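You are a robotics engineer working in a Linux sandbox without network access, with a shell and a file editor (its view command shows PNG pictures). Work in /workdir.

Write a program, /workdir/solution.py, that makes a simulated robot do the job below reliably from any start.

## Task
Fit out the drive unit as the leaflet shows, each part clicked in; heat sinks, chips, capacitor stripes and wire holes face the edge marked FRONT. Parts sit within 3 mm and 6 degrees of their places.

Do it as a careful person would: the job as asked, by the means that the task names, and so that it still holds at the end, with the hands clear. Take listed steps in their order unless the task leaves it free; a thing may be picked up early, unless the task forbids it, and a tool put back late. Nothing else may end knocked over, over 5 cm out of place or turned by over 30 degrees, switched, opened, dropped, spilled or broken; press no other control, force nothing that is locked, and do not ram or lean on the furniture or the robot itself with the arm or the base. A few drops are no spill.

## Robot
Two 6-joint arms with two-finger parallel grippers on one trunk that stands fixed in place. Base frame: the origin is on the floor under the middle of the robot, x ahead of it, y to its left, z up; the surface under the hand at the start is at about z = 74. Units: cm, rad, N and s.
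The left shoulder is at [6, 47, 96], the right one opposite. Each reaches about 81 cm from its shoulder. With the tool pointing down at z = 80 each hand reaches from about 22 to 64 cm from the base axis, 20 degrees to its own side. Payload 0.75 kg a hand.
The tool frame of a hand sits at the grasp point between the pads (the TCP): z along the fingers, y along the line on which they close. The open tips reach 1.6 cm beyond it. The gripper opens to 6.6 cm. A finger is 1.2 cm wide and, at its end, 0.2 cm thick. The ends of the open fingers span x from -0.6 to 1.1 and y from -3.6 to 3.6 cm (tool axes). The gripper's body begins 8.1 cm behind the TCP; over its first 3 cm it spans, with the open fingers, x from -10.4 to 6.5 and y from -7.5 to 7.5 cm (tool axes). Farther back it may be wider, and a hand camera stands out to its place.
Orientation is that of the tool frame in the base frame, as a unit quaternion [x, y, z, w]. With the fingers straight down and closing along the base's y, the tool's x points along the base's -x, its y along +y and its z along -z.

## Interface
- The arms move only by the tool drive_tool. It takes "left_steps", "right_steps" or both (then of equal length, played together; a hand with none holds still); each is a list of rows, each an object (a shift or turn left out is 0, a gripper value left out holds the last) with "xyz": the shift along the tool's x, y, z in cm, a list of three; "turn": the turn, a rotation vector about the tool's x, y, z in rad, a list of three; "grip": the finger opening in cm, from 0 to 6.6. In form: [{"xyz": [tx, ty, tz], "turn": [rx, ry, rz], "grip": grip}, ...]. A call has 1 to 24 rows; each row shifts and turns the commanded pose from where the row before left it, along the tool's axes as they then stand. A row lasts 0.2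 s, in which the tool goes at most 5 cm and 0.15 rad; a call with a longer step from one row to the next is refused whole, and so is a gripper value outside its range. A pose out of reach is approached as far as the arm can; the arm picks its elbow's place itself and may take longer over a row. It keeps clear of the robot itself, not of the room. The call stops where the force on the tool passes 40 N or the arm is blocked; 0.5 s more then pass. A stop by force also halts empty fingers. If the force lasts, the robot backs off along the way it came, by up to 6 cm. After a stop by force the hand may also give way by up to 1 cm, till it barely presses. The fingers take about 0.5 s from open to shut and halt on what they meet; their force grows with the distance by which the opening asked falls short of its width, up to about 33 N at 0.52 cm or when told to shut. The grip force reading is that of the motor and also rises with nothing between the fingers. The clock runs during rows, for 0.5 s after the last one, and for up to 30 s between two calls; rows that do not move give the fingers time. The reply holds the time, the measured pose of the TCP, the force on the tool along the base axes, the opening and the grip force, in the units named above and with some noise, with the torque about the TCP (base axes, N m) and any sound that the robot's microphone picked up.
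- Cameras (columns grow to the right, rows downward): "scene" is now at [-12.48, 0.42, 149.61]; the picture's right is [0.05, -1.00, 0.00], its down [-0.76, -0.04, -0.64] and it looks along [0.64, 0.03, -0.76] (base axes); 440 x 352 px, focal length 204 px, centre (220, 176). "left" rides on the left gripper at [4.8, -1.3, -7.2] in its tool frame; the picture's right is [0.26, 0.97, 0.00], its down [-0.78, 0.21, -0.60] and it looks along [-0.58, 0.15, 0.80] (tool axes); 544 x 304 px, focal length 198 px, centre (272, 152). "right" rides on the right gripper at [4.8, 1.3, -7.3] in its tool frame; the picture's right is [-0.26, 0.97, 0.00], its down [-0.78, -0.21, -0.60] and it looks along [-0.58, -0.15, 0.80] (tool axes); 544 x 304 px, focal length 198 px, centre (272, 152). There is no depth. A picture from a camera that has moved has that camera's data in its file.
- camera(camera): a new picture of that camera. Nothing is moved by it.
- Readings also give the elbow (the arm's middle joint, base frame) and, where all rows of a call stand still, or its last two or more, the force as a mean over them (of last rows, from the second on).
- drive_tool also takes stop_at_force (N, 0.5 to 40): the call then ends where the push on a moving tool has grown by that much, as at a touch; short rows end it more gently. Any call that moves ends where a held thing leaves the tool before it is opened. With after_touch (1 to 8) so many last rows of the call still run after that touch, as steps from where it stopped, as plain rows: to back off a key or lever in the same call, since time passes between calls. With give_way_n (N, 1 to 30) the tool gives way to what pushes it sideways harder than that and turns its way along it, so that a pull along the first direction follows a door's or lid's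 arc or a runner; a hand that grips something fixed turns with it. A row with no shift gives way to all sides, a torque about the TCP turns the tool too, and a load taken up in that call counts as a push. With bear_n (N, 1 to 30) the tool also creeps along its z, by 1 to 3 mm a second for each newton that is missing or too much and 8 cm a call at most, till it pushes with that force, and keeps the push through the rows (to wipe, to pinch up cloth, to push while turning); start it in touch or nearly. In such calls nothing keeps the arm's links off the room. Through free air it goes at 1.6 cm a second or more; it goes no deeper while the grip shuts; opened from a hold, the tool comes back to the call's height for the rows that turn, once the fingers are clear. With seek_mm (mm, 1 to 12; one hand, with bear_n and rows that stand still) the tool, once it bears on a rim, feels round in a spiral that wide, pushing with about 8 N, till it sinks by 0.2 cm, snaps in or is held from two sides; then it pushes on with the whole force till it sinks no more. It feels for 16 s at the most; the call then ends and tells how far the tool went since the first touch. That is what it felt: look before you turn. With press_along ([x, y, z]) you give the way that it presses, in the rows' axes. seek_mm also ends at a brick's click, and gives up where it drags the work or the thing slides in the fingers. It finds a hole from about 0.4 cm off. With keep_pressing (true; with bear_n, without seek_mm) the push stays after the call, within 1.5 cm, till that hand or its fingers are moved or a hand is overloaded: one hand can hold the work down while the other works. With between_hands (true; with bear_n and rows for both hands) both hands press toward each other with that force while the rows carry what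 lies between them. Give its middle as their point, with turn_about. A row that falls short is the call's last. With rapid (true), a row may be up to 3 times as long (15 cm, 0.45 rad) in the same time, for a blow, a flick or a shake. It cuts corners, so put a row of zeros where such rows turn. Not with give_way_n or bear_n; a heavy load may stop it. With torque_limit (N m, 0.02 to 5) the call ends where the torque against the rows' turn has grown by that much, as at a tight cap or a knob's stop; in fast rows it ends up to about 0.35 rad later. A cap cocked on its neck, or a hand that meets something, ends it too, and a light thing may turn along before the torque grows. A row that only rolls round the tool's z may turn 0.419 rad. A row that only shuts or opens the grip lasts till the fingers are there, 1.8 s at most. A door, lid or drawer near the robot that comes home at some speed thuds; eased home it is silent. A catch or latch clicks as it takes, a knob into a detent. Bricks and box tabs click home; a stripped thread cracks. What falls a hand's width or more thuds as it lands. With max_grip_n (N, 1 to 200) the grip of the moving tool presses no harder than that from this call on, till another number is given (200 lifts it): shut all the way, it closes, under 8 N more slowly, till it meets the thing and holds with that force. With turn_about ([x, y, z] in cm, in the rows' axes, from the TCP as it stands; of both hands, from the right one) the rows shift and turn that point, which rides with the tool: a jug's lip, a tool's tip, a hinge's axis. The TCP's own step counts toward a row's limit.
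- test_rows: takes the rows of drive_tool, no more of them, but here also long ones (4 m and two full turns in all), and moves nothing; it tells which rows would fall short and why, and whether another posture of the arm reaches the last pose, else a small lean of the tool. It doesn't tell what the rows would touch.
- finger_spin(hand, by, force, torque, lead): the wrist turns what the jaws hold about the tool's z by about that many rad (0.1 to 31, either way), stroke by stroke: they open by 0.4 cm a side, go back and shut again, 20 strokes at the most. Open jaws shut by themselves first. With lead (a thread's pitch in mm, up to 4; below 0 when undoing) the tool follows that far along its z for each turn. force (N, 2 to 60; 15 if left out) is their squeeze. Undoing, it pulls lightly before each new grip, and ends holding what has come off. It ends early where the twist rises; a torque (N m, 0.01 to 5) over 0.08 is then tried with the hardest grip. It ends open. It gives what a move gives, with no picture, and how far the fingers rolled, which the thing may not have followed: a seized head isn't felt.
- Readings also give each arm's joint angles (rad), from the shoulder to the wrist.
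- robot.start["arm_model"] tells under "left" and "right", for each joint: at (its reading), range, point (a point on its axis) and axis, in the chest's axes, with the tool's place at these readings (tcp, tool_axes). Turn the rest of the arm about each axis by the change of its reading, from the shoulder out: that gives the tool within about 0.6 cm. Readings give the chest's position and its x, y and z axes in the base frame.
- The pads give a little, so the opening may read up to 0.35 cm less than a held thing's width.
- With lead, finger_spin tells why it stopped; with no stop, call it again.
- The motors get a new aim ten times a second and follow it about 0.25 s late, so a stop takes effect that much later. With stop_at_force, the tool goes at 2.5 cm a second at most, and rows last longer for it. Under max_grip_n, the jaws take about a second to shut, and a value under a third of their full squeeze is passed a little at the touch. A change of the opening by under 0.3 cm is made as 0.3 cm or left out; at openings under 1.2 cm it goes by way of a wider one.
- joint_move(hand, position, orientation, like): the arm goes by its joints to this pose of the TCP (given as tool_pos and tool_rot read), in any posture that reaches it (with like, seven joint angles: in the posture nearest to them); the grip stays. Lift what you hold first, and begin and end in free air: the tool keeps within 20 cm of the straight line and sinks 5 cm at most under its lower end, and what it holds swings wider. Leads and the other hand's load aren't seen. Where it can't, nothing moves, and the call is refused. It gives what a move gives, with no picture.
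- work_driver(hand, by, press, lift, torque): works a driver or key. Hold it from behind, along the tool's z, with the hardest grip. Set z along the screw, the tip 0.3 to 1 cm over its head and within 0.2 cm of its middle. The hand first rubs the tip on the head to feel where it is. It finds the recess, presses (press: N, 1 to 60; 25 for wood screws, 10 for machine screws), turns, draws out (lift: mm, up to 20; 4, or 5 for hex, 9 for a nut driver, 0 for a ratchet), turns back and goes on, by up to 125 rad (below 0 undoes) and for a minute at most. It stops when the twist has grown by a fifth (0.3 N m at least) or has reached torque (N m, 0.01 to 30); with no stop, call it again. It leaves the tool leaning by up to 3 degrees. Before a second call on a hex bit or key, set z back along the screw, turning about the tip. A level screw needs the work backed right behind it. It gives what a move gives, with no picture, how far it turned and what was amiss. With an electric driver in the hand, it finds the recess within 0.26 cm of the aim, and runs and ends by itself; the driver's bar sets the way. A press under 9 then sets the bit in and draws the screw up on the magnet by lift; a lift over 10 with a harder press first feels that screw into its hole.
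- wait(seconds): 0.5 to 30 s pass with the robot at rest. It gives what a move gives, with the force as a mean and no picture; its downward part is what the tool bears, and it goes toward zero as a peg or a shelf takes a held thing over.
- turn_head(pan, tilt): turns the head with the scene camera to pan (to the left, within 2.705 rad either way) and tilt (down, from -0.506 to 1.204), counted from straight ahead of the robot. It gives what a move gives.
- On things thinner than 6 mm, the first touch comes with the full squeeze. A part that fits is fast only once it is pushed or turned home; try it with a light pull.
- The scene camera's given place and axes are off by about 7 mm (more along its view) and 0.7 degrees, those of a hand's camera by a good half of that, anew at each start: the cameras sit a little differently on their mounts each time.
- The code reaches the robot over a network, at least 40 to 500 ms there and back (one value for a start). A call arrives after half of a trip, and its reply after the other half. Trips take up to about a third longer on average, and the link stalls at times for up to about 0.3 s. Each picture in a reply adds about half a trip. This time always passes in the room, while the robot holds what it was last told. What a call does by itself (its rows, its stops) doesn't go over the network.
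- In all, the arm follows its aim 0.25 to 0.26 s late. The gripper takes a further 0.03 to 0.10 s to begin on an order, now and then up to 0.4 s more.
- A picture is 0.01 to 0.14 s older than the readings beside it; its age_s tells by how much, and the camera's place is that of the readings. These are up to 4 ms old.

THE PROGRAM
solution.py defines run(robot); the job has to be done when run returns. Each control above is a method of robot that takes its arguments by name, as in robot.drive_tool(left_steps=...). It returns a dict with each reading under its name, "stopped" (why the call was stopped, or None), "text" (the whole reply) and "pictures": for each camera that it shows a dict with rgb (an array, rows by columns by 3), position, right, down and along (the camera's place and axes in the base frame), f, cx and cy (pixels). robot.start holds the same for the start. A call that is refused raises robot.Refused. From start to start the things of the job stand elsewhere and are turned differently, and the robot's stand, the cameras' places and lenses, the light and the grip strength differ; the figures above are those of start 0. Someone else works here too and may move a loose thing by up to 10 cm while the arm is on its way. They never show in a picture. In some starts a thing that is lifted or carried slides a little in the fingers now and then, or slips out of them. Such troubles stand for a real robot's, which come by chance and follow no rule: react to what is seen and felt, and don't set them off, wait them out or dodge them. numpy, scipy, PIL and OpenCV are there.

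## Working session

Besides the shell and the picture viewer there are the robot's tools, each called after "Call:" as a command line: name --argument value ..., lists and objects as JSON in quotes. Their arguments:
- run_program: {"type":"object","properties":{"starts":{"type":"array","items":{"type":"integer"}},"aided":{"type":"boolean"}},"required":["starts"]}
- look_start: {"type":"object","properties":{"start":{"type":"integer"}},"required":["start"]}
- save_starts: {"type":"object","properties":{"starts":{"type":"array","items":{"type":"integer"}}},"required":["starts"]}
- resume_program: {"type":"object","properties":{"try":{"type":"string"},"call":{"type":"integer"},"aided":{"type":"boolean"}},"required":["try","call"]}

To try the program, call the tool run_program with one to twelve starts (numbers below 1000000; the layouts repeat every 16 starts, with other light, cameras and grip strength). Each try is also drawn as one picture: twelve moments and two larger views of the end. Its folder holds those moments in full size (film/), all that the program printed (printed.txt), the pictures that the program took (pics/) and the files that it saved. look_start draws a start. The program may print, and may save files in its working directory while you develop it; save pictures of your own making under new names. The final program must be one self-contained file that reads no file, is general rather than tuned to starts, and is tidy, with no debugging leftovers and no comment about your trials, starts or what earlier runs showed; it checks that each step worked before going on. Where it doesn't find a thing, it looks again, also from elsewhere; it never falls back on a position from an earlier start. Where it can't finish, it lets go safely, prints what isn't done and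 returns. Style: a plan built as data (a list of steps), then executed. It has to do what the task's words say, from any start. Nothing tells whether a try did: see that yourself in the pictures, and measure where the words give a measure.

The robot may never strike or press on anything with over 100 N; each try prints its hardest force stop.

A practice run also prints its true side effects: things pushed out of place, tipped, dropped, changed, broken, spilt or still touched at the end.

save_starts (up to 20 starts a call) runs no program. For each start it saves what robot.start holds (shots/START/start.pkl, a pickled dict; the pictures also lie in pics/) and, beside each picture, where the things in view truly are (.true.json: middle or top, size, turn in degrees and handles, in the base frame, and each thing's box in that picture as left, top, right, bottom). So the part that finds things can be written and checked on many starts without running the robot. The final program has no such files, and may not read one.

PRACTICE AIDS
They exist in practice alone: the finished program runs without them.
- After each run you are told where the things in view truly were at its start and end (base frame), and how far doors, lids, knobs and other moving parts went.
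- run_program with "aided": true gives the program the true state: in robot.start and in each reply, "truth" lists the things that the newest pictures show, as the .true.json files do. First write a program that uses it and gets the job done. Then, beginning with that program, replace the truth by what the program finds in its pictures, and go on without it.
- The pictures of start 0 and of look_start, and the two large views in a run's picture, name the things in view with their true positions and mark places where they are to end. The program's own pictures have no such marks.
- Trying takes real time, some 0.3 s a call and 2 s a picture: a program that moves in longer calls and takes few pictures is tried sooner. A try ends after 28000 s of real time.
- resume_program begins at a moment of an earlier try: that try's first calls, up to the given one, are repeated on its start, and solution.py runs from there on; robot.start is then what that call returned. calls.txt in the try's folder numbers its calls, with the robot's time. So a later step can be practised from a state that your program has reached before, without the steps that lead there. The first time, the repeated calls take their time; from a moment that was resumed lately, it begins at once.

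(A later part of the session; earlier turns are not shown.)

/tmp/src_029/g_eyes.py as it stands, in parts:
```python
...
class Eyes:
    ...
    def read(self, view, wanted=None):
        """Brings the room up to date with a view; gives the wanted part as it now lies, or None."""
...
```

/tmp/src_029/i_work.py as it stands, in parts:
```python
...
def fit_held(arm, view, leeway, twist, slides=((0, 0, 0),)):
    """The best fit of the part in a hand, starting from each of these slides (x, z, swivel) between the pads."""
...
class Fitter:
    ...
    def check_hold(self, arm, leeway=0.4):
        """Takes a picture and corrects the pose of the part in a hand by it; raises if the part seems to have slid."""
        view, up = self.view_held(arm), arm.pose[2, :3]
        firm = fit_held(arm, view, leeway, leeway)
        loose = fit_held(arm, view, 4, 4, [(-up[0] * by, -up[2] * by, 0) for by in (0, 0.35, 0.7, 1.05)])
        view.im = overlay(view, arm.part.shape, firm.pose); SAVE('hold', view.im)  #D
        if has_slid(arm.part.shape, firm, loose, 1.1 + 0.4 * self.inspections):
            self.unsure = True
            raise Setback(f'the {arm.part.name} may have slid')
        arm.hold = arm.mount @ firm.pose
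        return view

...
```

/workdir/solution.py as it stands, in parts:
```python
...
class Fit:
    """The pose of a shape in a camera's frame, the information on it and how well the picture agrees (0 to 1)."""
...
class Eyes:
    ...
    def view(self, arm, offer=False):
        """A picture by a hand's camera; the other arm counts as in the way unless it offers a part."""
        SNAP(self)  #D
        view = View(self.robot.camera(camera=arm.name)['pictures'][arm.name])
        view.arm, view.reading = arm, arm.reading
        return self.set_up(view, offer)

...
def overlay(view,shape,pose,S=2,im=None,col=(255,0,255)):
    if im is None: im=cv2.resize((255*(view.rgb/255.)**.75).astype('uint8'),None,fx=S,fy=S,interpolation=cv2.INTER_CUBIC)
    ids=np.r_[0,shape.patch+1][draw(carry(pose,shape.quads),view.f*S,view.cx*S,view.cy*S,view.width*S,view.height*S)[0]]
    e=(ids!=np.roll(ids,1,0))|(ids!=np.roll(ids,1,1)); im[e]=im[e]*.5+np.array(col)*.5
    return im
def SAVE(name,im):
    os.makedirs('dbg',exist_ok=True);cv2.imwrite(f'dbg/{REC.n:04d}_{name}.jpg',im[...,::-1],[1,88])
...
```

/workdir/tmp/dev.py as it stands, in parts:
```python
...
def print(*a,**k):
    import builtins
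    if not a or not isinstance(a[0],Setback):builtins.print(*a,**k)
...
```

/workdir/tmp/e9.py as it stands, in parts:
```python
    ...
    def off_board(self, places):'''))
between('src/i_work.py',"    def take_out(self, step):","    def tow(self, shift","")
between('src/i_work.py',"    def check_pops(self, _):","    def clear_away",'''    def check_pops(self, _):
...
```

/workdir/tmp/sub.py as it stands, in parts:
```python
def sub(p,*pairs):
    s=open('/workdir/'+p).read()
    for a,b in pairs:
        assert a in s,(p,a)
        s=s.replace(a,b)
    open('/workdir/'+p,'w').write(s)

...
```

```bash
cd /workdir && PYTHONPATH=tmp python3 - <<'EOF'
from sub import *
sub('src/i_work.py',
("""        view.im = overlay(view, arm.part.shape, firm.pose); SAVE('hold', view.im)  #D
""","""        if arm.part.name == 'control card':
            # Seen edge-on, it may have been taken far from where that was meant.
            slides = itertools.product(np.linspace(-1, 1, 5), np.linspace(-1, 1, 5), [0])
            loose = max(loose, fit_held(arm, view, 4, 0.5, slides), key=Fit.evidence)
        view.im = overlay(view, arm.part.shape, firm.pose); SAVE('hold', view.im)  #D
"""))
EOF
cat > tmp/final.sh <<'EOF'
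cd /workdir; cat src/[a-y]_*.py | grep -v '#D$' > tmp/final.py; python3 -m py_compile tmp/final.py && cp tmp/final.py solution.py
EOF
cat src/[a-y]_*.py | grep -v '#D$' > tmp/final.py; python3 -m py_compile tmp/final.py; wc tmp/final.py; grep -n -E "LOG|SAVE|SNAP|REC|dstep|overlay|truly\(step|view\.fit|view\.im|gname" tmp/final.py; awk 'length>120' tmp/final.py | wc -l;  awk 'length>130' tmp/final.py | wc -l
```

```text
  2423  15386 123995 tmp/final.py
52
10
```

```bash
cd /workdir && cat src/c_vision.py src/d_arm.py src/e_scan.py
```

```text
# ---------------------------------------------------------------- drawing shapes and fitting them to pictures


def runs_of(counts):
    """For runs of these lengths: the run of each element and its place in that run."""
    run = np.repeat(np.arange(len(counts), dtype=np.int32), counts)
    return run, np.arange(len(run), dtype=np.int32) - np.repeat((np.cumsum(counts) - counts).astype(np.int32), counts)


def draw(quads, f, cx, cy, width, height):
    """Per pixel the nearest quadrilateral (counted from 1, 0 for none) and its inverse depth."""
    normals = np.cross(quads[:, 2] - quads[:, 0], quads[:, 3] - quads[:, 1])
    offsets = (normals * quads.mean(1)).sum(1)
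    shown = np.flatnonzero((offsets < -1e-6) & (quads[..., 2].max(1) > 0.3))
    quads, planes = quads[shown], normals[shown] / offsets[shown, None]
    edges = np.cross(quads, np.roll(quads, -1, 1)) + (1e-18, 0, -1e-12)
    ahead = quads[..., 2].min(1) > 0.05
    v = f * quads[..., 1] / np.maximum(quads[..., 2], 0.05) + cy - 0.5
    first = np.where(ahead, np.ceil(v.min(1)), 0).clip(0, height).astype(int)
    last = np.where(ahead, np.ceil(v.max(1)), height).clip(0, height).astype(int)
    face, row = runs_of(last - first)
    row = row + first[face]
    y = (row + 0.5 - cy) / f
    a, b, c = edges.T[:, :, face]
    cut = -(b * y + c) / a * f + cx - 0.5
    left = np.ceil(np.where(a < 0, cut, 0).max(0, initial=0).clip(0, width)).astype(int)
    right = np.ceil(np.where(a > 0, cut, width).min(0, initial=width).clip(0, width)).astype(int)
    counts = np.maximum(right - left, 0)
    along = runs_of(counts)[1]
    plane = planes[face] * 2.0 ** 19
    start = plane[:, 0] * (left + 0.5 - cx) / f + plane[:, 1] * y + plane[:, 2]
    near = np.repeat(start.astype('f'), counts) + np.repeat((plane[:, 0] / f).astype('f'), counts) * along.astype('f')
    packed = (near.clip(0, 2 ** 20 - 1).astype(np.int32) << 11) + np.repeat((shown[face] + 1).astype(np.int32), counts)
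    canvas = np.zeros(height * width, np.int32)
    np.maximum.at(canvas, np.repeat(row * width + left, counts) + along, packed)
    canvas = canvas.reshape(height, width)
    return canvas & 2047, (canvas >> 11).astype('f') / 2 ** 19


def blur(image, sigma):
    size = 2 * int(2.5 * sigma + 0.5) + 1
    return cv2.GaussianBlur(image, (size, size), sigma)


def grow(image, by):
    return cv2.dilate(image, np.ones((2 * by + 1, 2 * by + 1), np.uint8))


def shrink(image, by):
    height, width = image.shape[0] // by, image.shape[1] // by
    return cv2.resize(image[:height * by, :width * by], (width, height), interpolation=cv2.INTER_AREA)


def spread(image, weight):
    """Carries the colours of the weighted pixels smoothly over the whole image."""
    small = shrink(np.dstack([image * weight[..., None], weight]), 2)
    field = blur(small, 1.0) + 0.02 * blur(small, 4.0) + 1e-4 * (small.mean((0, 1)) + 1e-6)
    return cv2.resize(field[..., :3] / field[..., 3:], image.shape[1::-1])


def detail(image):
    return blur(image, 0.7) - blur(image, 2.5)


class View:
    """A picture with its camera; free is 1 where the camera's own fingers are not in the way."""

    def __init__(self, picture):
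        self.rgb = np.ascontiguousarray(picture['rgb'], np.uint8)
        self.f, self.cx, self.cy = picture['f'], picture['cx'], picture['cy']
        axes = np.array([picture['right'], picture['down'], picture['along']]).T
        self.pose = pose_of(picture['position'], rot_of(vector_of(axes)))
        self.height, self.width = self.rgb.shape[:2]
        self.free = np.ones((self.height, self.width), 'f')

    def pixels(self, points):
        """Picture places of points in the camera's frame."""
        return points[..., :2] / np.maximum(points[..., 2:], 0.3) * self.f + (self.cx, self.cy)

    def places(self, pixels, height):
        """Where the rays through picture places meet a level plane."""
        flat = (np.asarray(pixels) - (self.cx, self.cy)) / self.f
        rays = flat @ self.pose[:3, :2].T + self.pose[:3, 2]
        return self.pose[:3, 3] + rays * (height - self.pose[2, 3]) / np.minimum(rays[..., 2:], -1e-3)

    def window(self, points, scale, margin=7):
        """Left, top, right and bottom round points, in pixels that are scale times as wide."""
        uv = self.pixels(points) / scale
        size = (self.width // scale, self.height // scale)
        return np.r_[np.clip(uv.min(0) - margin, 0, size), np.clip(uv.max(0) + margin + 1, 0, size)].astype(int)

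    def draw(self, quads):
        return draw(quads, self.f, self.cx, self.cy, self.width, self.height)

    def without(self, hidden):
        """This view with more of it hidden."""
        view = copy(self)
        view.free = self.free * (1 - grow(hidden.astype('f'), 1))
        return view


class Sketch:
    """A shape drawn into a window of a view, with its shades matched to what the view shows."""

    def __init__(self, view, shape, pose, scale, window, trust=6.0):
        left, top, right, bottom = window
        width, height = right - left, bottom - top
        self.f, self.cx, self.cy = view.f / scale, view.cx / scale - left, view.cy / scale - top
        self.size = width, height
        self.fine = 3 if width * height < 16000 else 2
        part = np.s_[top * scale:bottom * scale, left * scale:right * scale]
        self.seen = shrink(view.rgb[part].astype('f'), scale)
        shares, self.near = self.shares(shape, pose)
        glossy = np.array([0] + [p == 'pcb' for p in shape.paints], 'f')
        outside, gloss = (shares @ np.c_[np.eye(len(glossy), 1, dtype='f'), glossy]).T.reshape(2, height, width)
        self.inside = 1 - outside
        self.free = 1 - grow((shrink(view.free[part], scale) < 0.99).astype('f'), 1)
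        self.ground = np.zeros_like(self.seen)
        for area in (outside, gloss):
            if area.any():
                self.ground += area[..., None] * spread(self.seen, (grow(1 - area, 1) < 0.01) * self.free)
        up = shape.normals @ (view.pose[2, :3] @ pose[:3, :3])
        guess = np.vstack([np.zeros(3), shape.colours * (0.58 + 0.42 * up.clip(-0.3, 1))[:, None]]).astype('f')
        solid = ((self.inside - gloss > 0.9) * self.free).ravel()
        gain = (solid @ self.seen.reshape(-1, 3).sum(1) + 3e3) / (solid @ (shares @ guess.sum(1)) + 3e3)
        painted = (1 - glossy)[:, None] * (np.arange(len(glossy)) > 0)[:, None]
        self.guess = guess * np.float32(np.clip(gain, 0.6, 1.5)) * painted
        self.colours = self.guess.copy()
        self.counts = (shares.T @ self.free.ravel())[:, None]
        for _ in range(3 if trust < np.inf else 0):
            miss = (self.seen - self.paint(shares)) * self.free[..., None]
            pull = shares.T @ miss.reshape(-1, 3) + trust * (self.guess - self.colours)
            self.colours += painted * pull / (self.counts + trust)
        self.drawn = self.paint(shares)
        self.drawn += (self.seen - self.drawn) * (1 - self.free[..., None])

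    def shares(self, shape, pose):
        """How much of each pixel is ground and each patch; and each pixel's inverse depth."""
        (width, height), n = self.size, self.fine
        quads, patch = carry(pose, shape.quads), np.r_[0, shape.patch + 1]
        faces, near = draw(quads, self.f * n, self.cx * n, self.cy * n, width * n, height * n)
        labels = patch.astype(np.int32)[faces.reshape(height, n, width, n).transpose(0, 2, 1, 3).ravel()]
        parts = (np.full(len(labels), 1 / n ** 2, 'f'), labels, np.arange(0, len(labels) + 1, n * n, dtype=np.int32))
        return sparse.csr_matrix(parts, shape=(width * height, len(shape.paints) + 1)), grow(near, 1)[1::n, 1::n]

    def paint(self, shares):
        return blur((shares @ self.colours).reshape(self.seen.shape) + self.ground, 0.55)

    def slopes(self, pose):
        """The telling pixels, their points on the shape and how their colours change with the pose."""
        self.model = detail(self.drawn)
        du, dv = (cv2.Sobel(self.model, -1, *d, ksize=1, scale=0.5) for d in ((1, 0), (0, 1)))
        near = grow(self.near, 1)
        near = np.where(near > 0, near, grow(near, 2))
        usable = (near > 0) & (grow(1 - self.free, 1) == 0) & (cv2.transform(du * du + dv * dv, np.ones((1, 3))) > 1.0)
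        usable[:2] = usable[-2:] = usable[:, :2] = usable[:, -2:] = False
        v, u = np.nonzero(usable)
        thin = len(u) // 6000 + 1
        v, u = v[::thin], u[::thin]
        rays = np.c_[(u + 0.5 - self.cx) / self.f, (v + 0.5 - self.cy) / self.f, np.ones(len(u))]
        points = carry(inverse(pose), rays / near[v, u, None])
        flows = [(pose[i, :3] - rays[:, i, None] * pose[2, :3]) * (self.f * near[v, u, None]) for i in (0, 1)]
        flow_u, flow_v = (np.hstack([flow, np.cross(points, flow)]).astype('f')[:, None] for flow in flows)
        return v, u, points, du[v, u, :, None] * flow_u + dv[v, u, :, None] * flow_v


class Fit:
    """The pose of a shape in a camera's frame, the information on it and how well the picture agrees (0 to 1)."""

    def __init__(self, view, shape, pose, scales, prior, expected=None):
        self.pose, self.info, self.match, self.sketch = pose, np.zeros((6, 6)), 0.0, None
        expected = pose if expected is None else expected
        for scale in scales:
            window = view.window(carry(self.pose, shape.corners), scale)
            if min(window[2:] - window[:2]) < 8:
                return
            self.sketch = Sketch(view, shape, self.pose, scale, window, 6.0 if scale == 1 else 20.0)
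            self.improve(self.sketch, prior, expected)

    def improve(self, sketch, prior, expected):
        v, u, points, slopes = sketch.slopes(self.pose)
        if len(u) < 12:
            self.match = 0.0
            return
        seen, wanted, flat = detail(sketch.seen), sketch.model[v, u], slopes.reshape(-1, 6)
        plot = np.zeros(sketch.free.shape, 'f')
        plot[v, u] = 1
        density = cv2.blur(plot, (5, 5))[v, u]
        for _ in range(5):
            p = carry(self.pose, points)
            places = p[:, :2] / p[:, 2:] * sketch.f + (sketch.cx - 0.5, sketch.cy - 0.5)
            found = cv2.remap(seen, places.astype('f')[None], None, cv2.INTER_LINEAR)[0]
            miss = found - wanted
            plot[v, u] = np.einsum('ij,ij->i', miss, miss)
            weight = 0.15 / (12 + cv2.blur(plot, (5, 5))[v, u] / density)
            weighted = flat * np.repeat(weight, 3)[:, None]
            self.info = (weighted.T @ flat).astype(float)
            pull = prior @ step_between(self.pose, expected) - weighted.T @ miss.ravel()
            self.pose = stepped(self.pose, np.linalg.solve(self.info + prior, pull))
        even = 1 / (150 + blur(cv2.transform(sketch.model ** 2, np.ones((1, 3))), 2.0)[v, u, None])
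        self.match = float((even * found * wanted).sum() / np.sqrt((even * found ** 2).sum() * (even * wanted ** 2).sum() + 1e-9))

    def evidence(self):
        """How much of the picture's fine detail the shape accounts for."""
        if self.sketch is None:
            return 0.0
        seen = detail(self.sketch.seen)
        plain, rest = (np.log(40 + (d * d).sum(2)) for d in (seen, seen - self.sketch.model))
        return float(((plain - rest) * (grow(self.sketch.inside, 3) > 0) * (1 - grow(1 - self.sketch.free, 2))).sum())


def slide(view, shape, pose, scale, reach, rolls=(0,)):
    """Turns a pose about the camera to where the shape, slid by up to reach pixels, agrees best."""
    best = (-np.inf, pose)
    pad = int(reach / scale) + 1
    for roll in rolls:
        middle = carry(pose, (shape.low + shape.high) / 2)
        rolled = pose_of(rot=rot_of(middle / norm(middle) * roll)) @ pose
        window = view.window(carry(rolled, shape.corners), scale, pad + 3)
        if min(window[2:] - window[:2]) < 8:
            continue
        sketch = Sketch(view, shape, rolled, scale, window, np.inf)
        free = 1 - grow(1 - sketch.free, 1)
        v, u = np.nonzero(sketch.inside * free)
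        if len(u) < 5:
            continue
        seen, drawn = (d * (free / np.sqrt(blur((d * d).sum(2), 2.0) + 100))[..., None]
                       for d in (detail(sketch.seen), detail(sketch.drawn)))
        drawn *= grow(sketch.inside, 2)[..., None]
        scores = cv2.matchTemplate(np.pad(seen, ((pad, pad), (pad, pad), (0, 0))), drawn, cv2.TM_CCORR)
        scores /= (drawn ** 2).sum() + 1e-6
        _, score, _, at = cv2.minMaxLoc(scores)
        if score > best[0]:
            a = np.array([u.mean() + 0.5 - sketch.cx, v.mean() + 0.5 - sketch.cy, sketch.f])
            b = a + (at[0] - pad, at[1] - pad, 0)
            best = (score, pose_of(rot=rot_of(np.cross(a, b) / norm(a) / norm(b))) @ rolled)
    return best


# ---------------------------------------------------------------- the arms

UPPER_ARM, FOREARM, HAND = 30.594, 30.0, 20.0
OPEN = 6.6
DOWN = np.diag([-1.0, 1.0, -1.0])
# Waist, upper arm from the vertical, elbow bend, forearm roll, wrist pitch, wrist spin.
LOWEST = np.array([-2.0, -0.9, 0.36, -2.85, 0.25, -2.88])
HIGHEST = np.array([2.0, 1.385, 2.8, 2.85, 2.06, 2.88])
# How far each joint trails its command.
PLAY = np.array([0.0021, 0.016, 0.0065, 0.0025, 0.0025, 0.002])
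# In N cm for each rad.
STIFFNESS = np.array([150, 275, 320, 130, 140, 50]) * 100.0
# Spreads of an arm's errors: six joint zeros, the place of its base, the seat of its gripper.
ARM_SPREADS = np.r_[0.012, 0.012, 0.015, 0.05, 0.05, 0.05, 0.6, 0.6, 0.6, 0.15, 0.1, 0.15, 0.006, 0.006, 0.006]


def turns(axis, angles):
    """Rotations about the x, y or z axis (0, 1, 2) for an array of angles."""
    i, j = (axis + 1) % 3, (axis + 2) % 3
    out = np.zeros(np.shape(angles) + (3, 3))
    out[..., axis, axis] = 1
    out[..., i, i] = out[..., j, j] = np.cos(angles)
    out[..., j, i] = np.sin(angles)
    out[..., i, j] = -out[..., j, i]
    return out


def poses_of(places, rots):
    out = np.zeros(np.broadcast_shapes(np.shape(places)[:-1], np.shape(rots)[:-2]) + (4, 4))
    out[..., :3, :3], out[..., :3, 3], out[..., 3, 3] = rots, places, 1
    return out


def slack(joints):
    """How far the joints stay within their working ranges; below 0 they are outside."""
    return np.minimum(joints - LOWEST, HIGHEST - joints).min(-1)


class Arm:
    """One arm. Poses are true ones, except aim and reading, which are as the motors count."""

    def __init__(self, name, start):
        self.name, self.side = name, 1 if name == 'left' else -1
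        self.shoulder = np.array([6.0, 47.0 * self.side, 96.0])
        self.errors = np.zeros(len(ARM_SPREADS))
        self.note(start)
        self.aim, self.strain = self.reading, np.zeros(6)
        along, right = np.array([-0.577, 0.153 * self.side, 0.8023]), np.array([0.2563 * self.side, 0.9666, 0])
        self.mount = pose_of((4.82, -1.28 * self.side, -7.25), rot_of(vector_of(np.c_[right, np.cross(along, right), along])))
        self.part = self.hold = self.pinch = None

    def note(self, reply):
        turn = Rotation.from_quat(reply[f'{self.name}_tool_rot'])
< truncated lines 293-349 >
        shares = slopes * (1, len(shift) - 2, 0, 0.3, 1, 0)
        return np.linalg.solve(shares @ slopes.T + 2 * np.eye(len(shift)), shift) @ shares

    def fingers(self, view, mount=None):
        quads = carry(inverse(self.mount if mount is None else mount), hand_shape(self.gap).quads)
        return (view.draw(quads)[0] > 0).astype('f')

    def find_mount(self, views):
        """Finds where the camera sits on the gripper from the outline of the fingers in several views."""
        images = [blur(view.rgb.astype('f'), 0.6) for view in views]
        lit = [(a.max(2) > 125) | ((a.max(2) - a.min(2) > 24) & (a.max(2) > 80)) for a in images]
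        dark = cv2.morphologyEx((np.mean(lit, 0) < 0.2).astype('f'), cv2.MORPH_OPEN, np.ones((3, 3)))
        weights = np.zeros((views[0].height // 2, views[0].width // 2), 'f')
        weights[:120] = shrink(grow(self.fingers(views[0]), 16), 2)[:120]
        weights[:, 70:200] *= 2.5
        prior, step = 3 / np.repeat((0.3, 0.005), 3) ** 2, np.zeros(6)
        for sigma in (6, 6, 4, 3, 2, 2, 1.2, 1.2, 1.2):
            drawn, *others = (blur(shrink(self.fingers(views[0], stepped(self.mount, step + d)), 2), sigma).ravel()
                              for d in np.eye(7, 6, -1) * np.repeat((0.04, 0.004), 3))
            slopes = (np.array(others) - drawn) / np.repeat((0.04, 0.004), 3)[:, None]
            miss = blur(shrink(dark, 2), sigma).ravel() - drawn
            weighted = slopes * weights.ravel() / (1 + (miss / 0.3) ** 2)
            step += np.linalg.solve(weighted @ slopes.T + np.diag(prior), weighted @ miss - prior * step)
        self.mount = stepped(self.mount, step)


# ---------------------------------------------------------------- telling things by their colours

# How much darker and brighter than its paint a surface may look, as logarithms.
SHADES = dict(mat=(-0.42, 0.3), steel=(-0.7, 0.3), white=(-0.55, 0.3), fin=(-1.2, 0.5), sleeve=(-0.6, 0.12),
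              hole=(-1, 0.5), tan=(-1.0, 0.2), copper=(-0.9, 0.25), black=(-0.8, 0.25), navy=(-0.7, 0.35))
FACES = [np.eye(3), rot_x(np.pi), rot_x(np.pi / 2), rot_y(np.pi / 2), rot_x(-np.pi / 2), rot_y(-np.pi / 2)]
Blob = namedtuple('Blob', 'place pixel names whole')


def tones_of(rgb):
    return np.log(np.asarray(rgb, 'f') + 12) @ np.array([[1, -0.5, 1 / 3], [-1, -0.5, 1 / 3], [0, 1, 1 / 3]], 'f')


def misfit(tones, paint, glare=0):
    """How unlike a paint, with this much of a lamp mirrored in it, each pixel is, from 0 to 5."""
    u, v, light = tones_of(np.hypot(PAINT[paint], glare * np.array(PAINT['white'])))
    vivid, (darkest, brightest) = np.hypot(u, v), SHADES.get(paint, (-0.7, 0.2))
    axes = np.array([[u, v, 0], [-v, u, 0], [0, 0, vivid]]) / vivid / [[0.05 + 0.2 * vivid], [0.035 + 0.07 * vivid], [0.1]]
    off = np.abs(cv2.transform(tones, np.c_[axes, -axes @ (u, v, light + (darkest + brightest) / 2)]))
    off[..., 2] = (off[..., 2] - 5 * (brightest - darkest)).clip(0)
    return np.minimum(cv2.transform(off * off, np.full((1, 3), 0.5)), 5)


def opened(mask, size):
    return cv2.morphologyEx(mask.astype(np.uint8), cv2.MORPH_OPEN, np.ones((size, size), np.uint8))


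def islands(mask, least=1):
    """The pixel places of each connected area, the largest first."""
    _, labels, stats, _ = cv2.connectedComponentsWithStats(mask.astype(np.uint8))
    order = 1 + np.argsort(-stats[1:, cv2.CC_STAT_AREA])
    return [np.argwhere(labels == i)[:, ::-1] + 0.5 for i in order if stats[i, cv2.CC_STAT_AREA] >= least]


def hull_of(pixels, like):
    return cv2.fillConvexPoly(np.zeros(like.shape, np.uint8), cv2.convexHull(pixels.astype(np.int32)), 1)


def rests_of(kind):
    """The ways a part can lie."""
    if kind.sort == 'capacitor':
        return FACES[:2] + [FACES[2] @ rot_z(roll) for roll in np.arange(6) * np.pi / 3]
    if kind.paint == 'navy':
        return FACES[::2]
    return FACES[:{1: 6, 2: 4, 4: 3}[kind.turns]]


class Scan:
    """A view read against what is known of the room."""

    def __init__(self, view, room):
        self.view, self.room = view, room
        rgb = blur(view.rgb.astype('f'), 0.5)
        red, green, blue = (few := rgb[::3, ::3].reshape(-1, 3)).T
        bluish = few[(blue > 1.15 * red) & (blue < 2 * red) & (green > 1.08 * red) & (blue > green) & (blue > 70)]
        tones = tones_of(rgb * np.float32(PAINT['mat'] / np.median(np.vstack([bluish, [PAINT['mat']] * 300]), 0)))
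        self.misfits = {paint: misfit(tones, paint) for paint in PAINT}
        for paint, glare in itertools.product(('blue', 'red', 'yellow', 'orange', 'green', 'steel'), (0.4, 0.62)):
            self.misfits[paint] = np.minimum(self.misfits[paint], misfit(tones, paint, glare) + 0.7)
        self.misfits['fin'] = np.min([self.misfits[mirrored] for mirrored in ('fin', 'steel', 'sleeve', 'mat')], 0)
        patches = islands(opened(self.misfits['mat'] < 1, 5), 300)
        self.mat = hull_of(np.vstack(patches + [np.zeros((0 if patches else 1, 2))]), view.free)
        self.known = self.near = self.ground = None

    def expect(self):
        """Works out how unlike the known things and the mat each pixel is."""
        view, shape = self.view, self.room.shape()
        faces, self.near = view.draw(carry(inverse(view.pose), shape.quads))
        paints = np.r_[0, np.array([list(PAINT).index(p) for p in shape.paints])[shape.patch]][faces]
        self.ground = np.full(faces.shape, 5, 'f')
        for i in np.flatnonzero(np.bincount(paints.ravel())):
            np.minimum(self.ground, self.misfits[list(PAINT)[i]], self.ground, where=grow(np.uint8(paints == i), 2) > 0)
        self.known = self.mat | (paints > 0)
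        for box in self.room.leaflet + [STAND]:
            self.known &= view.draw(carry(inverse(view.pose), quads_of(box)))[1] <= self.near
        self.ground[self.known == 0] = 1.5

    def blobs(self, afar=False):
        """The spots that nothing known accounts for."""
        view = self.view
        self.expect()
        usable = self.known * (view.free > 0)
        likest = np.min([self.misfits[paint] for paint in {kind.paint for kind in KINDS.values()} | {'black', 'steel'}], 0)
        odd = (self.ground > (3.5 if afar else likest + 2)) * usable
        edge = grow(np.pad(np.uint8(view.free[1:-1, 1:-1] == 0), 1, constant_values=1), 3)
        unknown = grow(1 - self.known, 3)
        odd = opened(odd, 2) if afar else opened(cv2.morphologyEx(odd, cv2.MORPH_CLOSE, np.ones((3, 3))), 3)
        blobs = []
        for pixels in islands(odd, 6):
            pixel = pixels.mean(0)
            place = view.places(pixel, TABLE + 1.5)
            place = view.places(pixel, self.room.heights(place[None])[0] + 1.5)
            u, v = pixels.T.astype(int)
            each = (carry(inverse(view.pose), place)[2] / view.f) ** 2
            areas = {name: (self.misfits[kind.paint][v, u] < 2).sum() * each for name, kind in KINDS.items()}
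            names = [name for name in KINDS if areas[name] > max(0.25 * max(areas.values()), 0.2)]
            if len(u) * each > 1.2:
                whole = not edge[v, u].any() and unknown[v, u].mean() < 0.2
                blobs.append(Blob(place, pixel, names or ['capacitor'], whole))
        return blobs

    def hides(self, part, near):
        """Where a known thing is well in front of a part that has these inverse depths."""
        return self.near > near * (1 + self.near * (0.3 if part.kind.sort == 'card' and part.pose[2, 2] > 0.9 else 1.2))

    def shown(self, part):
        """Row, column and paint of the pixels at which a part is in sight."""
        view, shape, pose = self.view, part.shape, inverse(self.view.pose) @ part.pose
        faces, near = view.draw(carry(pose, shape.quads))
        v, u = np.nonzero(faces * ~self.hides(part, near) * view.free)
        return v, u, np.array(shape.paints)[shape.patch[faces[v, u] - 1]]

    def lacks(self, part):
        """Whether a part ought to be in plain sight and is not."""
        v, u, paints = self.shown(part)
        there = grow(opened(self.misfits[part.kind.paint] < 3, 2), 2)[v, u][paints == part.kind.paint]
        whole = len(there) > 250 and min(u.min(), v.min(), self.view.width - u.max(), self.view.height - v.max()) > 5
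        return whole and there.mean() < 0.2

    def guesses(self, name, pixel):
        """Rough poses of a part near a pixel, each after its score and the name."""
        view, kind = self.view, KINDS[name]
        shape, camera = kind.shape, inverse(view.pose)
        around = circle(0, 0, 1.2, 0, 6) + view.places(pixel, TABLE + 2)
        levels = set(self.room.heights(around).round(1))
        levels |= {TABLE + 0.4} if TABLE + 1.3 in levels else set()
        size = view.f * norm(shape.high - shape.low) / max(carry(camera, around[0])[2], 6)
        scale = max(1, round(size / 26))
        reach, half = 8, int(0.7 * size / scale) + 1
        paints = sorted(set(shape.paints))
        maps = np.dstack([shrink(cv2.getRectSubPix((self.ground - self.misfits[paint]) * view.free,
                                                   (2 * scale * (half + reach),) * 2, tuple(pixel - 0.5)), scale) for paint in paints])
        windows = np.lib.stride_tricks.sliding_window_view(maps, (2 * half, 2 * half, len(paints)))
        inks = np.vstack([np.zeros(len(paints)), np.array(shape.paints)[shape.patch, None] == paints]).astype('f')
        centre = (np.array([view.cx, view.cy]) - pixel) / scale + half
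        lies = [(rot_z(yaw * DEG) @ rest, floor - ((shape.quads - shape.middle) @ rest[2]).min())
                for floor in levels for rest in rests_of(kind)
                for yaw in range(0, 360 // kind.turns if abs(rest[2, 2]) > 0.5 else 360, 15)]
        stamps = []
        for rot, height in lies:
            quads = carry(camera @ pose_of(view.places(pixel, height), rot), shape.quads - shape.middle)
            stamps.append(inks[draw(quads, view.f / scale, *centre, 2 * half, 2 * half)[0]].ravel())
        found = []
        for (rot, height), scores in zip(lies, np.array(stamps) @ windows.reshape(-1, len(stamps[0])).T):
            place = view.places(pixel + scale * (np.array(divmod(scores.argmax(), 2 * reach + 1))[::-1] - reach), height)
            score = scores.max() * scale ** 2 * (1.1 if rot[2, 2] > 0.9 else 1)
            found.append((score, name, pose_of(place - rot @ shape.middle, rot)))
        return found

    def refine(self, part, odds=1.0, reach=0):
        """A part fitted to this view and scored."""
        view, pose = self.view, inverse(self.view.pose) @ part.pose
        near = grow(view.draw(carry(pose, part.shape.quads))[1], 3)
        clear = view.without((near > 0) & self.hides(part, near))
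        start = slide(clear, part.shape, pose, 2, reach)[1] if reach else pose
        fit = Fit(clear, part.shape, start, (2, 2, 1, 1, 1), part.info, pose)
        part = Part(part.name, view.pose @ fit.pose, part.info + fit.info)
        v, u, paints = self.shown(part)
        gain = self.ground[v, u].sum() - sum(self.misfits[paint][v, u] @ (paints == paint) for paint in set(paints))
        part.match, part.gain = fit.match, gain / (len(u) + 30)
        if fit.match > 0.55 and gain > 0.9 * (len(u) + 30):
            part.score = odds * (gain + 4 * fit.evidence()) * (1.04 if part.pose[2, 2] > 0.9 else 1)
        return part

    def follow(self, part, odds=1.0):
        """A part that is known from another view, fitted to this one."""
        info = np.linalg.inv(np.linalg.inv(part.info) + np.diag(np.repeat((0.35, 0.8 * DEG), 3) ** 2))
        return self.refine(Part(part.name, part.pose, info), odds, 14)

    def recognise(self, names, pixel, earlier=None):
        """The part that lies at a pixel, with the rivals that are nearly as likely; or None."""
        rough = sorted((guess for name in names for guess in self.guesses(name, pixel)), key=lambda guess: -guess[0])
        chosen = []
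        for score, name, pose in rough:
            if len(chosen) == 10 or score <= 0.75 * rough[0][0]:
                break
            part = self.room.lying(name, pose)
            if not any(part.like(other, 0.4) for other in chosen):
                chosen.append(part)
        found = [self.refine(part, 0.9) for part in chosen]
        found += [self.follow(rival, rival.score / earlier.score) for rival in earlier.rivals] if earlier else []
        found.sort(key=lambda part: -part.score)
        if not found or found[0].score <= 0:
            return None
        for part in found:
            if part.score > 0.82 * found[0].score and not any(part.like(other, 0.15) for other in found[0].rivals):
                found[0].rivals.append(part)
        found[0].looks = earlier.looks + 1 if earlier else 1
        return found[0]

    def slab(self, shape, paints, height, turns, last=None):
        """The pose of a large, flat thing, sought by its paints and round where it was last seen; or None."""
        view = self.view
        mask = np.uint8(np.min([self.misfits[paint] for paint in paints], 0) < 2.5) * self.mat * (view.free > 0)
        rough = [] if last is None else [(last @ pose_of(rot=rot_z(0.24 * i)), 30) for i in range(-2, 3)]
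        for pixels in islands(opened(cv2.morphologyEx(mask, cv2.MORPH_CLOSE, np.ones((7, 7))), 11), 400)[:2]:
            middle, _, angle = cv2.minAreaRect(view.places(pixels, TABLE + height)[:, :2].astype('f'))
            rough += [(pose_of((*middle, TABLE), rot_z((angle + 90 * quarter) * DEG)), 6) for quarter in range(4 // turns)]
        fits, prior = [], belief(np.eye(3), (3, 3, 0.1), (0.005, 0.005, 0.2))
        for pose, reach in rough:
            pose = inverse(view.pose) @ pose
            fits.append(Fit(view, shape, slide(view, shape, pose, 1, reach, (-0.08, 0, 0.08))[1], (1,) * 4, prior, pose))
        fit = max(fits, key=Fit.evidence, default=None)
        return level(view.pose @ fit.pose) if fit and fit.match > 0.5 else None

    def leaflet(self):
        """A box round the leaflet, which leans back from the mat, in a list that may be empty."""
        view = self.view
        for pixels in islands(opened(self.misfits['white'] < 1.5, 2) > grow(1 - self.mat, 4), 200)[:1]:
            lowest = [(u, pixels[pixels[:, 0] == u, 1].max() + 0.5) for u in np.unique(pixels[:, 0])]
            places = view.places(lowest, TABLE)[:, :2]
            along, through = cv2.fitLine(places.astype('f'), cv2.DIST_L1, 0, 0.01, 0.01).reshape(2, 2)
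            edge = places[np.abs((places - through) @ (along[1], -along[0])) < 2]
            foot = pose_of((*(edge[0] + edge[-1]) / 2, TABLE), rot_z(-np.arctan(along[0] / along[1])))
            start = slide(view, LEAFLET, inverse(view.pose) @ foot, 1, 4)[1]
            prior = belief(np.eye(3), (2, 2, 0.05), (0.01, 0.02, 0.1))
            fit = Fit(view, LEAFLET, start, (1,) * 4, prior, inverse(view.pose) @ foot)
            foot = level(view.pose @ fit.pose) if fit.match > 0.3 else foot
            return [box_of(foot @ pose_of(rot=rot_y(0.46)), (-0.3, -21.5, 0), (20, 21.5, 30))]
        return []
```

```bash
cd /workdir && grep -n -v '#D$' src/[a-y]_*.py | awk -F: '{l=$0; sub(/^[^:]*:[^:]*:/,"",l); if (length(l)>120) print}' | sed 's/^src\///'; cat > tmp/unused.py <<'EOF'
import ast,collections,sys
t=ast.parse(open('/workdir/tmp/final.py').read())
loads=collections.Counter(n.id for n in ast.walk(t) if isinstance(n,ast.Name) and isinstance(n.ctx,ast.Load))
attrs=collections.Counter(n.attr for n in ast.walk(t) if isinstance(n,ast.Attribute) and isinstance(n.ctx,ast.Load))
for n in t.body:
    names=[]
    if isinstance(n,(ast.FunctionDef,ast.ClassDef)):names=[n.name]
    elif isinstance(n,(ast.Import,ast.ImportFrom)):names=[a.asname or a.name for a in n.names]
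    elif isinstance(n,ast.Assign):names=[x.id for g in n.targets for x in ast.walk(g) if isinstance(x,ast.Name)]
    for x in names:
        if not loads[x]:print('unused global',x)
    if isinstance(n,ast.ClassDef):
        for m in n.body:
            if isinstance(m,ast.FunctionDef) and not attrs[m.name] and m.name!='__init__':print('unused method',n.name,m.name)
for n in ast.walk(t):
    if isinstance(n,ast.Attribute) and isinstance(n.ctx,ast.Store) and not attrs[n.attr]:print('unused attr',n.attr)
    if isinstance(n,ast.FunctionDef):
        L={x.id for x in ast.walk(n) if isinstance(x,ast.Name) and isinstance(x.ctx,ast.Load)}
        S={x.id for x in ast.walk(n) if isinstance(x,ast.Name) and isinstance(x.ctx,ast.Store)}|{a.arg for a in n.args.args}
        u=[x for x in S-L if x not in('_','self')]
        if u:print('unused local',n.name,u)
import builtins
G=set(dir(builtins))|{x.id for x in ast.walk(t) if isinstance(x,ast.Name) and isinstance(x.ctx,ast.Store)}|{x.name for x in ast.walk(t) if isinstance(x,(ast.FunctionDef,ast.ClassDef,ast.ExceptHandler))}|{x.arg for x in ast.walk(t) if isinstance(x,ast.arg)}|{a.asname or a.name for x in ast.walk(t) if isinstance(x,(ast.Import,ast.ImportFrom)) for a in x.names}
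print('undefined',set(loads)-G)
EOF
python3 tmp/unused.py
```

```text
b_things.py:76:        shape.band(oblong(x, 0, (0.42, 0.62), 3.31), oblong(x, 0, (0.18, 0.42), 3.31), 'hole' if paint == 'yellow' else 'white', 4)
b_things.py:142:    'capacitor': Kind('capacitor', capacitor_shape(), 'sleeve', 1, Socket((3.04, 3.04), (2.62, 2.62), 3.35, 'black', 0.62)),
b_things.py:145:    KINDS[f'{colour} fuse'] = Kind('fuse', fuse_shape(colour), colour, 2, Socket((3.34, 1.14), (2.74, 0.52), 3.8, 'black', 0))
c_vision.py:201:        self.match = float((even * found * wanted).sum() / np.sqrt((even * found ** 2).sum() * (even * wanted ** 2).sum() + 1e-9))
d_arm.py:49:        self.mount = pose_of((4.82, -1.28 * self.side, -7.25), rot_of(vector_of(np.c_[right, np.cross(along, right), along])))
e_room.py:28:FIXTURES += [box_of(pose_of((x, y, 0)), (-6, -6, 80), (6, 6, top)) for x, y, top in ((6, 47, 100), (6, -47, 100), (-12, 0, 155))]
e_room.py:67:    balls += [(5.2, -1.4 * side, -8.6, 2.1, 0), (3.5, -0.8 * side, -11.5, 2.8, 0), (0, 0, -14, 4.2, 0), (0, 0, -17, 4.2, 0)]
e_room.py:180:        sunk = (np.minimum(self.heights(corners), self.heights(0.6 * corners + 0.4 * part.middle)) - corners[:, 2]).max()
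e_room.py:202:        shape.band(*(carry(self.board, oblong(0, 0, size, z)) for size, z in (((28.5, 20), 0), ((27.7, 19.2), 1))), 'fin')
e_scan.py:18:    axes = np.array([[u, v, 0], [-v, u, 0], [0, 0, vivid]]) / vivid / [[0.05 + 0.2 * vivid], [0.035 + 0.07 * vivid], [0.1]]
e_scan.py:83:        likest = np.min([self.misfits[paint] for paint in {kind.paint for kind in KINDS.values()} | {'black', 'steel'}], 0)
e_scan.py:132:                                                   (2 * scale * (half + reach),) * 2, tuple(pixel - 0.5)), scale) for paint in paints])
e_scan.py:145:            place = view.places(pixel + scale * (np.array(divmod(scores.argmax(), 2 * reach + 1))[::-1] - reach), height)
e_scan.py:198:            rough += [(pose_of((*middle, TABLE), rot_z((angle + 90 * quarter) * DEG)), 6) for quarter in range(4 // turns)]
e_scan.py:202:            fits.append(Fit(view, shape, slide(view, shape, pose, 1, reach, (-0.08, 0, 0.08))[1], (1,) * 4, prior, pose))
f_body.py:94:            joints = np.vstack([np.linspace(a, b, 2 + int(np.abs(b - a) @ (30, 30, 20, 10, 10, 5))) for a, b in zip(way, way[1:])])
g_eyes.py:34:        for *middle, radius in placed(camera, np.vstack([placed(arm.pose, hand_balls(arm.side, 0, BODY)), link_balls(arm, arm.joints)])):
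g_eyes.py:36:                cv2.circle(mask, view.pixels(np.array(middle)).astype(int).tolist(), int(view.f * radius / middle[2]), 1, -1)
g_eyes.py:51:        return inverse(view.arm.truly(view.reading, errors) @ view.arm.mount) @ pose_of((*state[30:32], TABLE), rot_z(state[32]))
g_eyes.py:77:        fits = (Fit(self.without_cards(clear, start), shape, start, (4, 4, 2, 2, 1, 1), prior, expected) for start in starts)
g_eyes.py:157:        self.scene = scan.view.pose = pose_of(camera, rot_of(np.cross(a, b) / norm(a) / norm(b)) @ scan.view.pose[:3, :3])
g_eyes.py:161:        fit = Fit(view, TRAY, inverse(view.pose) @ self.room.tray, (4, 4, 2, 2), belief(np.eye(3), (0.5, 0.5, 0.3), 0.012))
g_eyes.py:169:        for shape, pose, sight in ((board_shape(room.filled), room.board, self.sight_board), (TRAY, room.tray, self.sight_tray)):
g_eyes.py:170:            if pose is not None and ((view.draw(carry(inverse(view.pose) @ pose, shape.quads))[0] > 0) * view.free).mean() > 0.07:
g_eyes.py:231:            if part and (part.match > 0.7 + 0.05 * on_board and part.gain > 1.4 or part.name in missing and not on_board):
g_eyes.py:245:        return any(other.kind.paint == part.kind.paint and norm(other.middle - part.middle) < 4 for other in self.room.parts)
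g_eyes.py:251:        return Counter(part.name for part in self.room.parts + [arm.part for arm in self.body.arms] if part and not part.hopeless)
g_eyes.py:288:            for place in itertools.chain(over, ((x, y, TABLE + 1.5) for y in range(48, -49, -16) for x in (24, 40, 56, 72))):
g_eyes.py:295:            return any(part.name == name and not part.hopeless for part in self.room.parts) if name else not self.missing()
g_eyes.py:299:            self.room.parts = [part for part in self.room.parts if part.name == name or part.kind.paint != KINDS[name].paint]
h_plan.py:25:        return [(Y, (0, middle[1], 3.9), y, 0), (X, (0, 0, 4.0), x, 2.5), (X, (0, 0, 2.8), x, 2.7), (Z, (0, 0, z / 2), z, 3)] + [
h_plan.py:26:            (Y, (side * 1.6, middle[1], height), y, cost) for side in (-1, 1) for height, cost in ((3.9, 0.8), (2.8, 1.9))]
h_plan.py:30:        return [(rot_z(a * DEG) @ X, (0, 0, 2.6), x, 0) for a in range(0, 180, 15)] + [(X, (0, 0, 1.1), x, 1), (Z, middle, z, 1)]
h_plan.py:32:        return [(rot_z(a * DEG) @ X, (0, 0, 1.75), 2.7, 0.5 * (a % 90 > 0)) for a in np.arange(0, 180, 22.5)] + [(Z, middle, z, 2)]
h_plan.py:129:        faces = [FACES[2], FACES[4]] if sort in ('card', 'fuse') else FACES[:1] if sort == 'capacitor' else [FACES[0], FACES[2], FACES[3]]
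h_plan.py:131:        return np.array([pose_of((*spot[:2], TABLE - ((shape.quads - shape.middle) @ rot[2]).min()) - rot @ shape.middle, rot)
h_plan.py:148:                       + squeeze(slack(joints).min(0), -0.03, 0.2, 1) + squeeze(-np.ptp(joints, axis=0).max(-1), -1, -0.4, 1)
h_plan.py:165:            again = np.min([(self.resting(hand, self.grips) + self.finishing(hand, changes - 1)).min(1) for hand in self.body.arms], 0)
h_plan.py:251:        things = [box for part in room.parts for box in boxes_of(part.kind, part.pose) if room.off_board(part.middle) > 0]
h_plan.py:263:        shifts = [rot_z(angle * DEG) @ X * share * MOST_TOW - towed for angle in range(0, 360, 10) for share in (0.7, 1)]
h_plan.py:273:        costs = np.array([self.stances(arm, grips, self.room.board[None], self.boxes, 2.5)[0] for arm in self.body.arms])
h_plan.py:287:        poses = poses_of(chance.uniform((26, -24, 81), (50, 24, 96), (count, 3)), Rotation.from_quat(chance.normal(size=(count, 4))).as_matrix())
h_plan.py:290:            for arm, grip, back in ((giver, given, 0), (taker, taken, 0), (giver, given, BACK_OFF), (taker, taken, BACK_OFF)):
h_plan.py:301:                      + squeeze(clearance(self.boxes + [CLUTTER], placed(poses, part_balls(self.kind.shape))), 2, 3, 0.5))
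h_plan.py:306:            poses = (best @ poses_of(3 * nudges[..., :3], Rotation.from_rotvec(0.2 * nudges[:, 0, 3:]).as_matrix()[:, None])).reshape(-1, 4, 4)
i_work.py:17:    """How far round its black ring the bright end of a capacitor's stripe lies from where a pose has it, if that is much."""
i_work.py:40:    rough = sorted((fit(pads @ pose_of((x, 0, z), rot_y(angle)) @ lie, (2, 2)) for x, z, angle in slides), key=Fit.evidence)
i_work.py:60:    hand = slide(view, hand_shape(giver.gap, 3, giver.part, giver.hold), expected @ inverse(giver.hold), 2, 50 * leeway)[1]
i_work.py:62:    return max((Fit(view, shape, start, (2, 2, 2, 1, 1, 1), about.T @ prior @ about, expected) for start in starts), key=Fit.evidence)
i_work.py:229:        body.settle(arm, shifted(hand, rise * Z + across @ (foot - carry(hand, PADS)) * across), within=(0.12, 0.12, 0.18))
i_work.py:252:            # The thin control card would swivel in a hold beside its middle, so it is only stood in its slot from there.
i_work.py:305:            {'seat': partial(self.insert, step=step), 'rest': self.set_down, 'pass': self.hand_over}[move](arm, *details)
undefined set()
```

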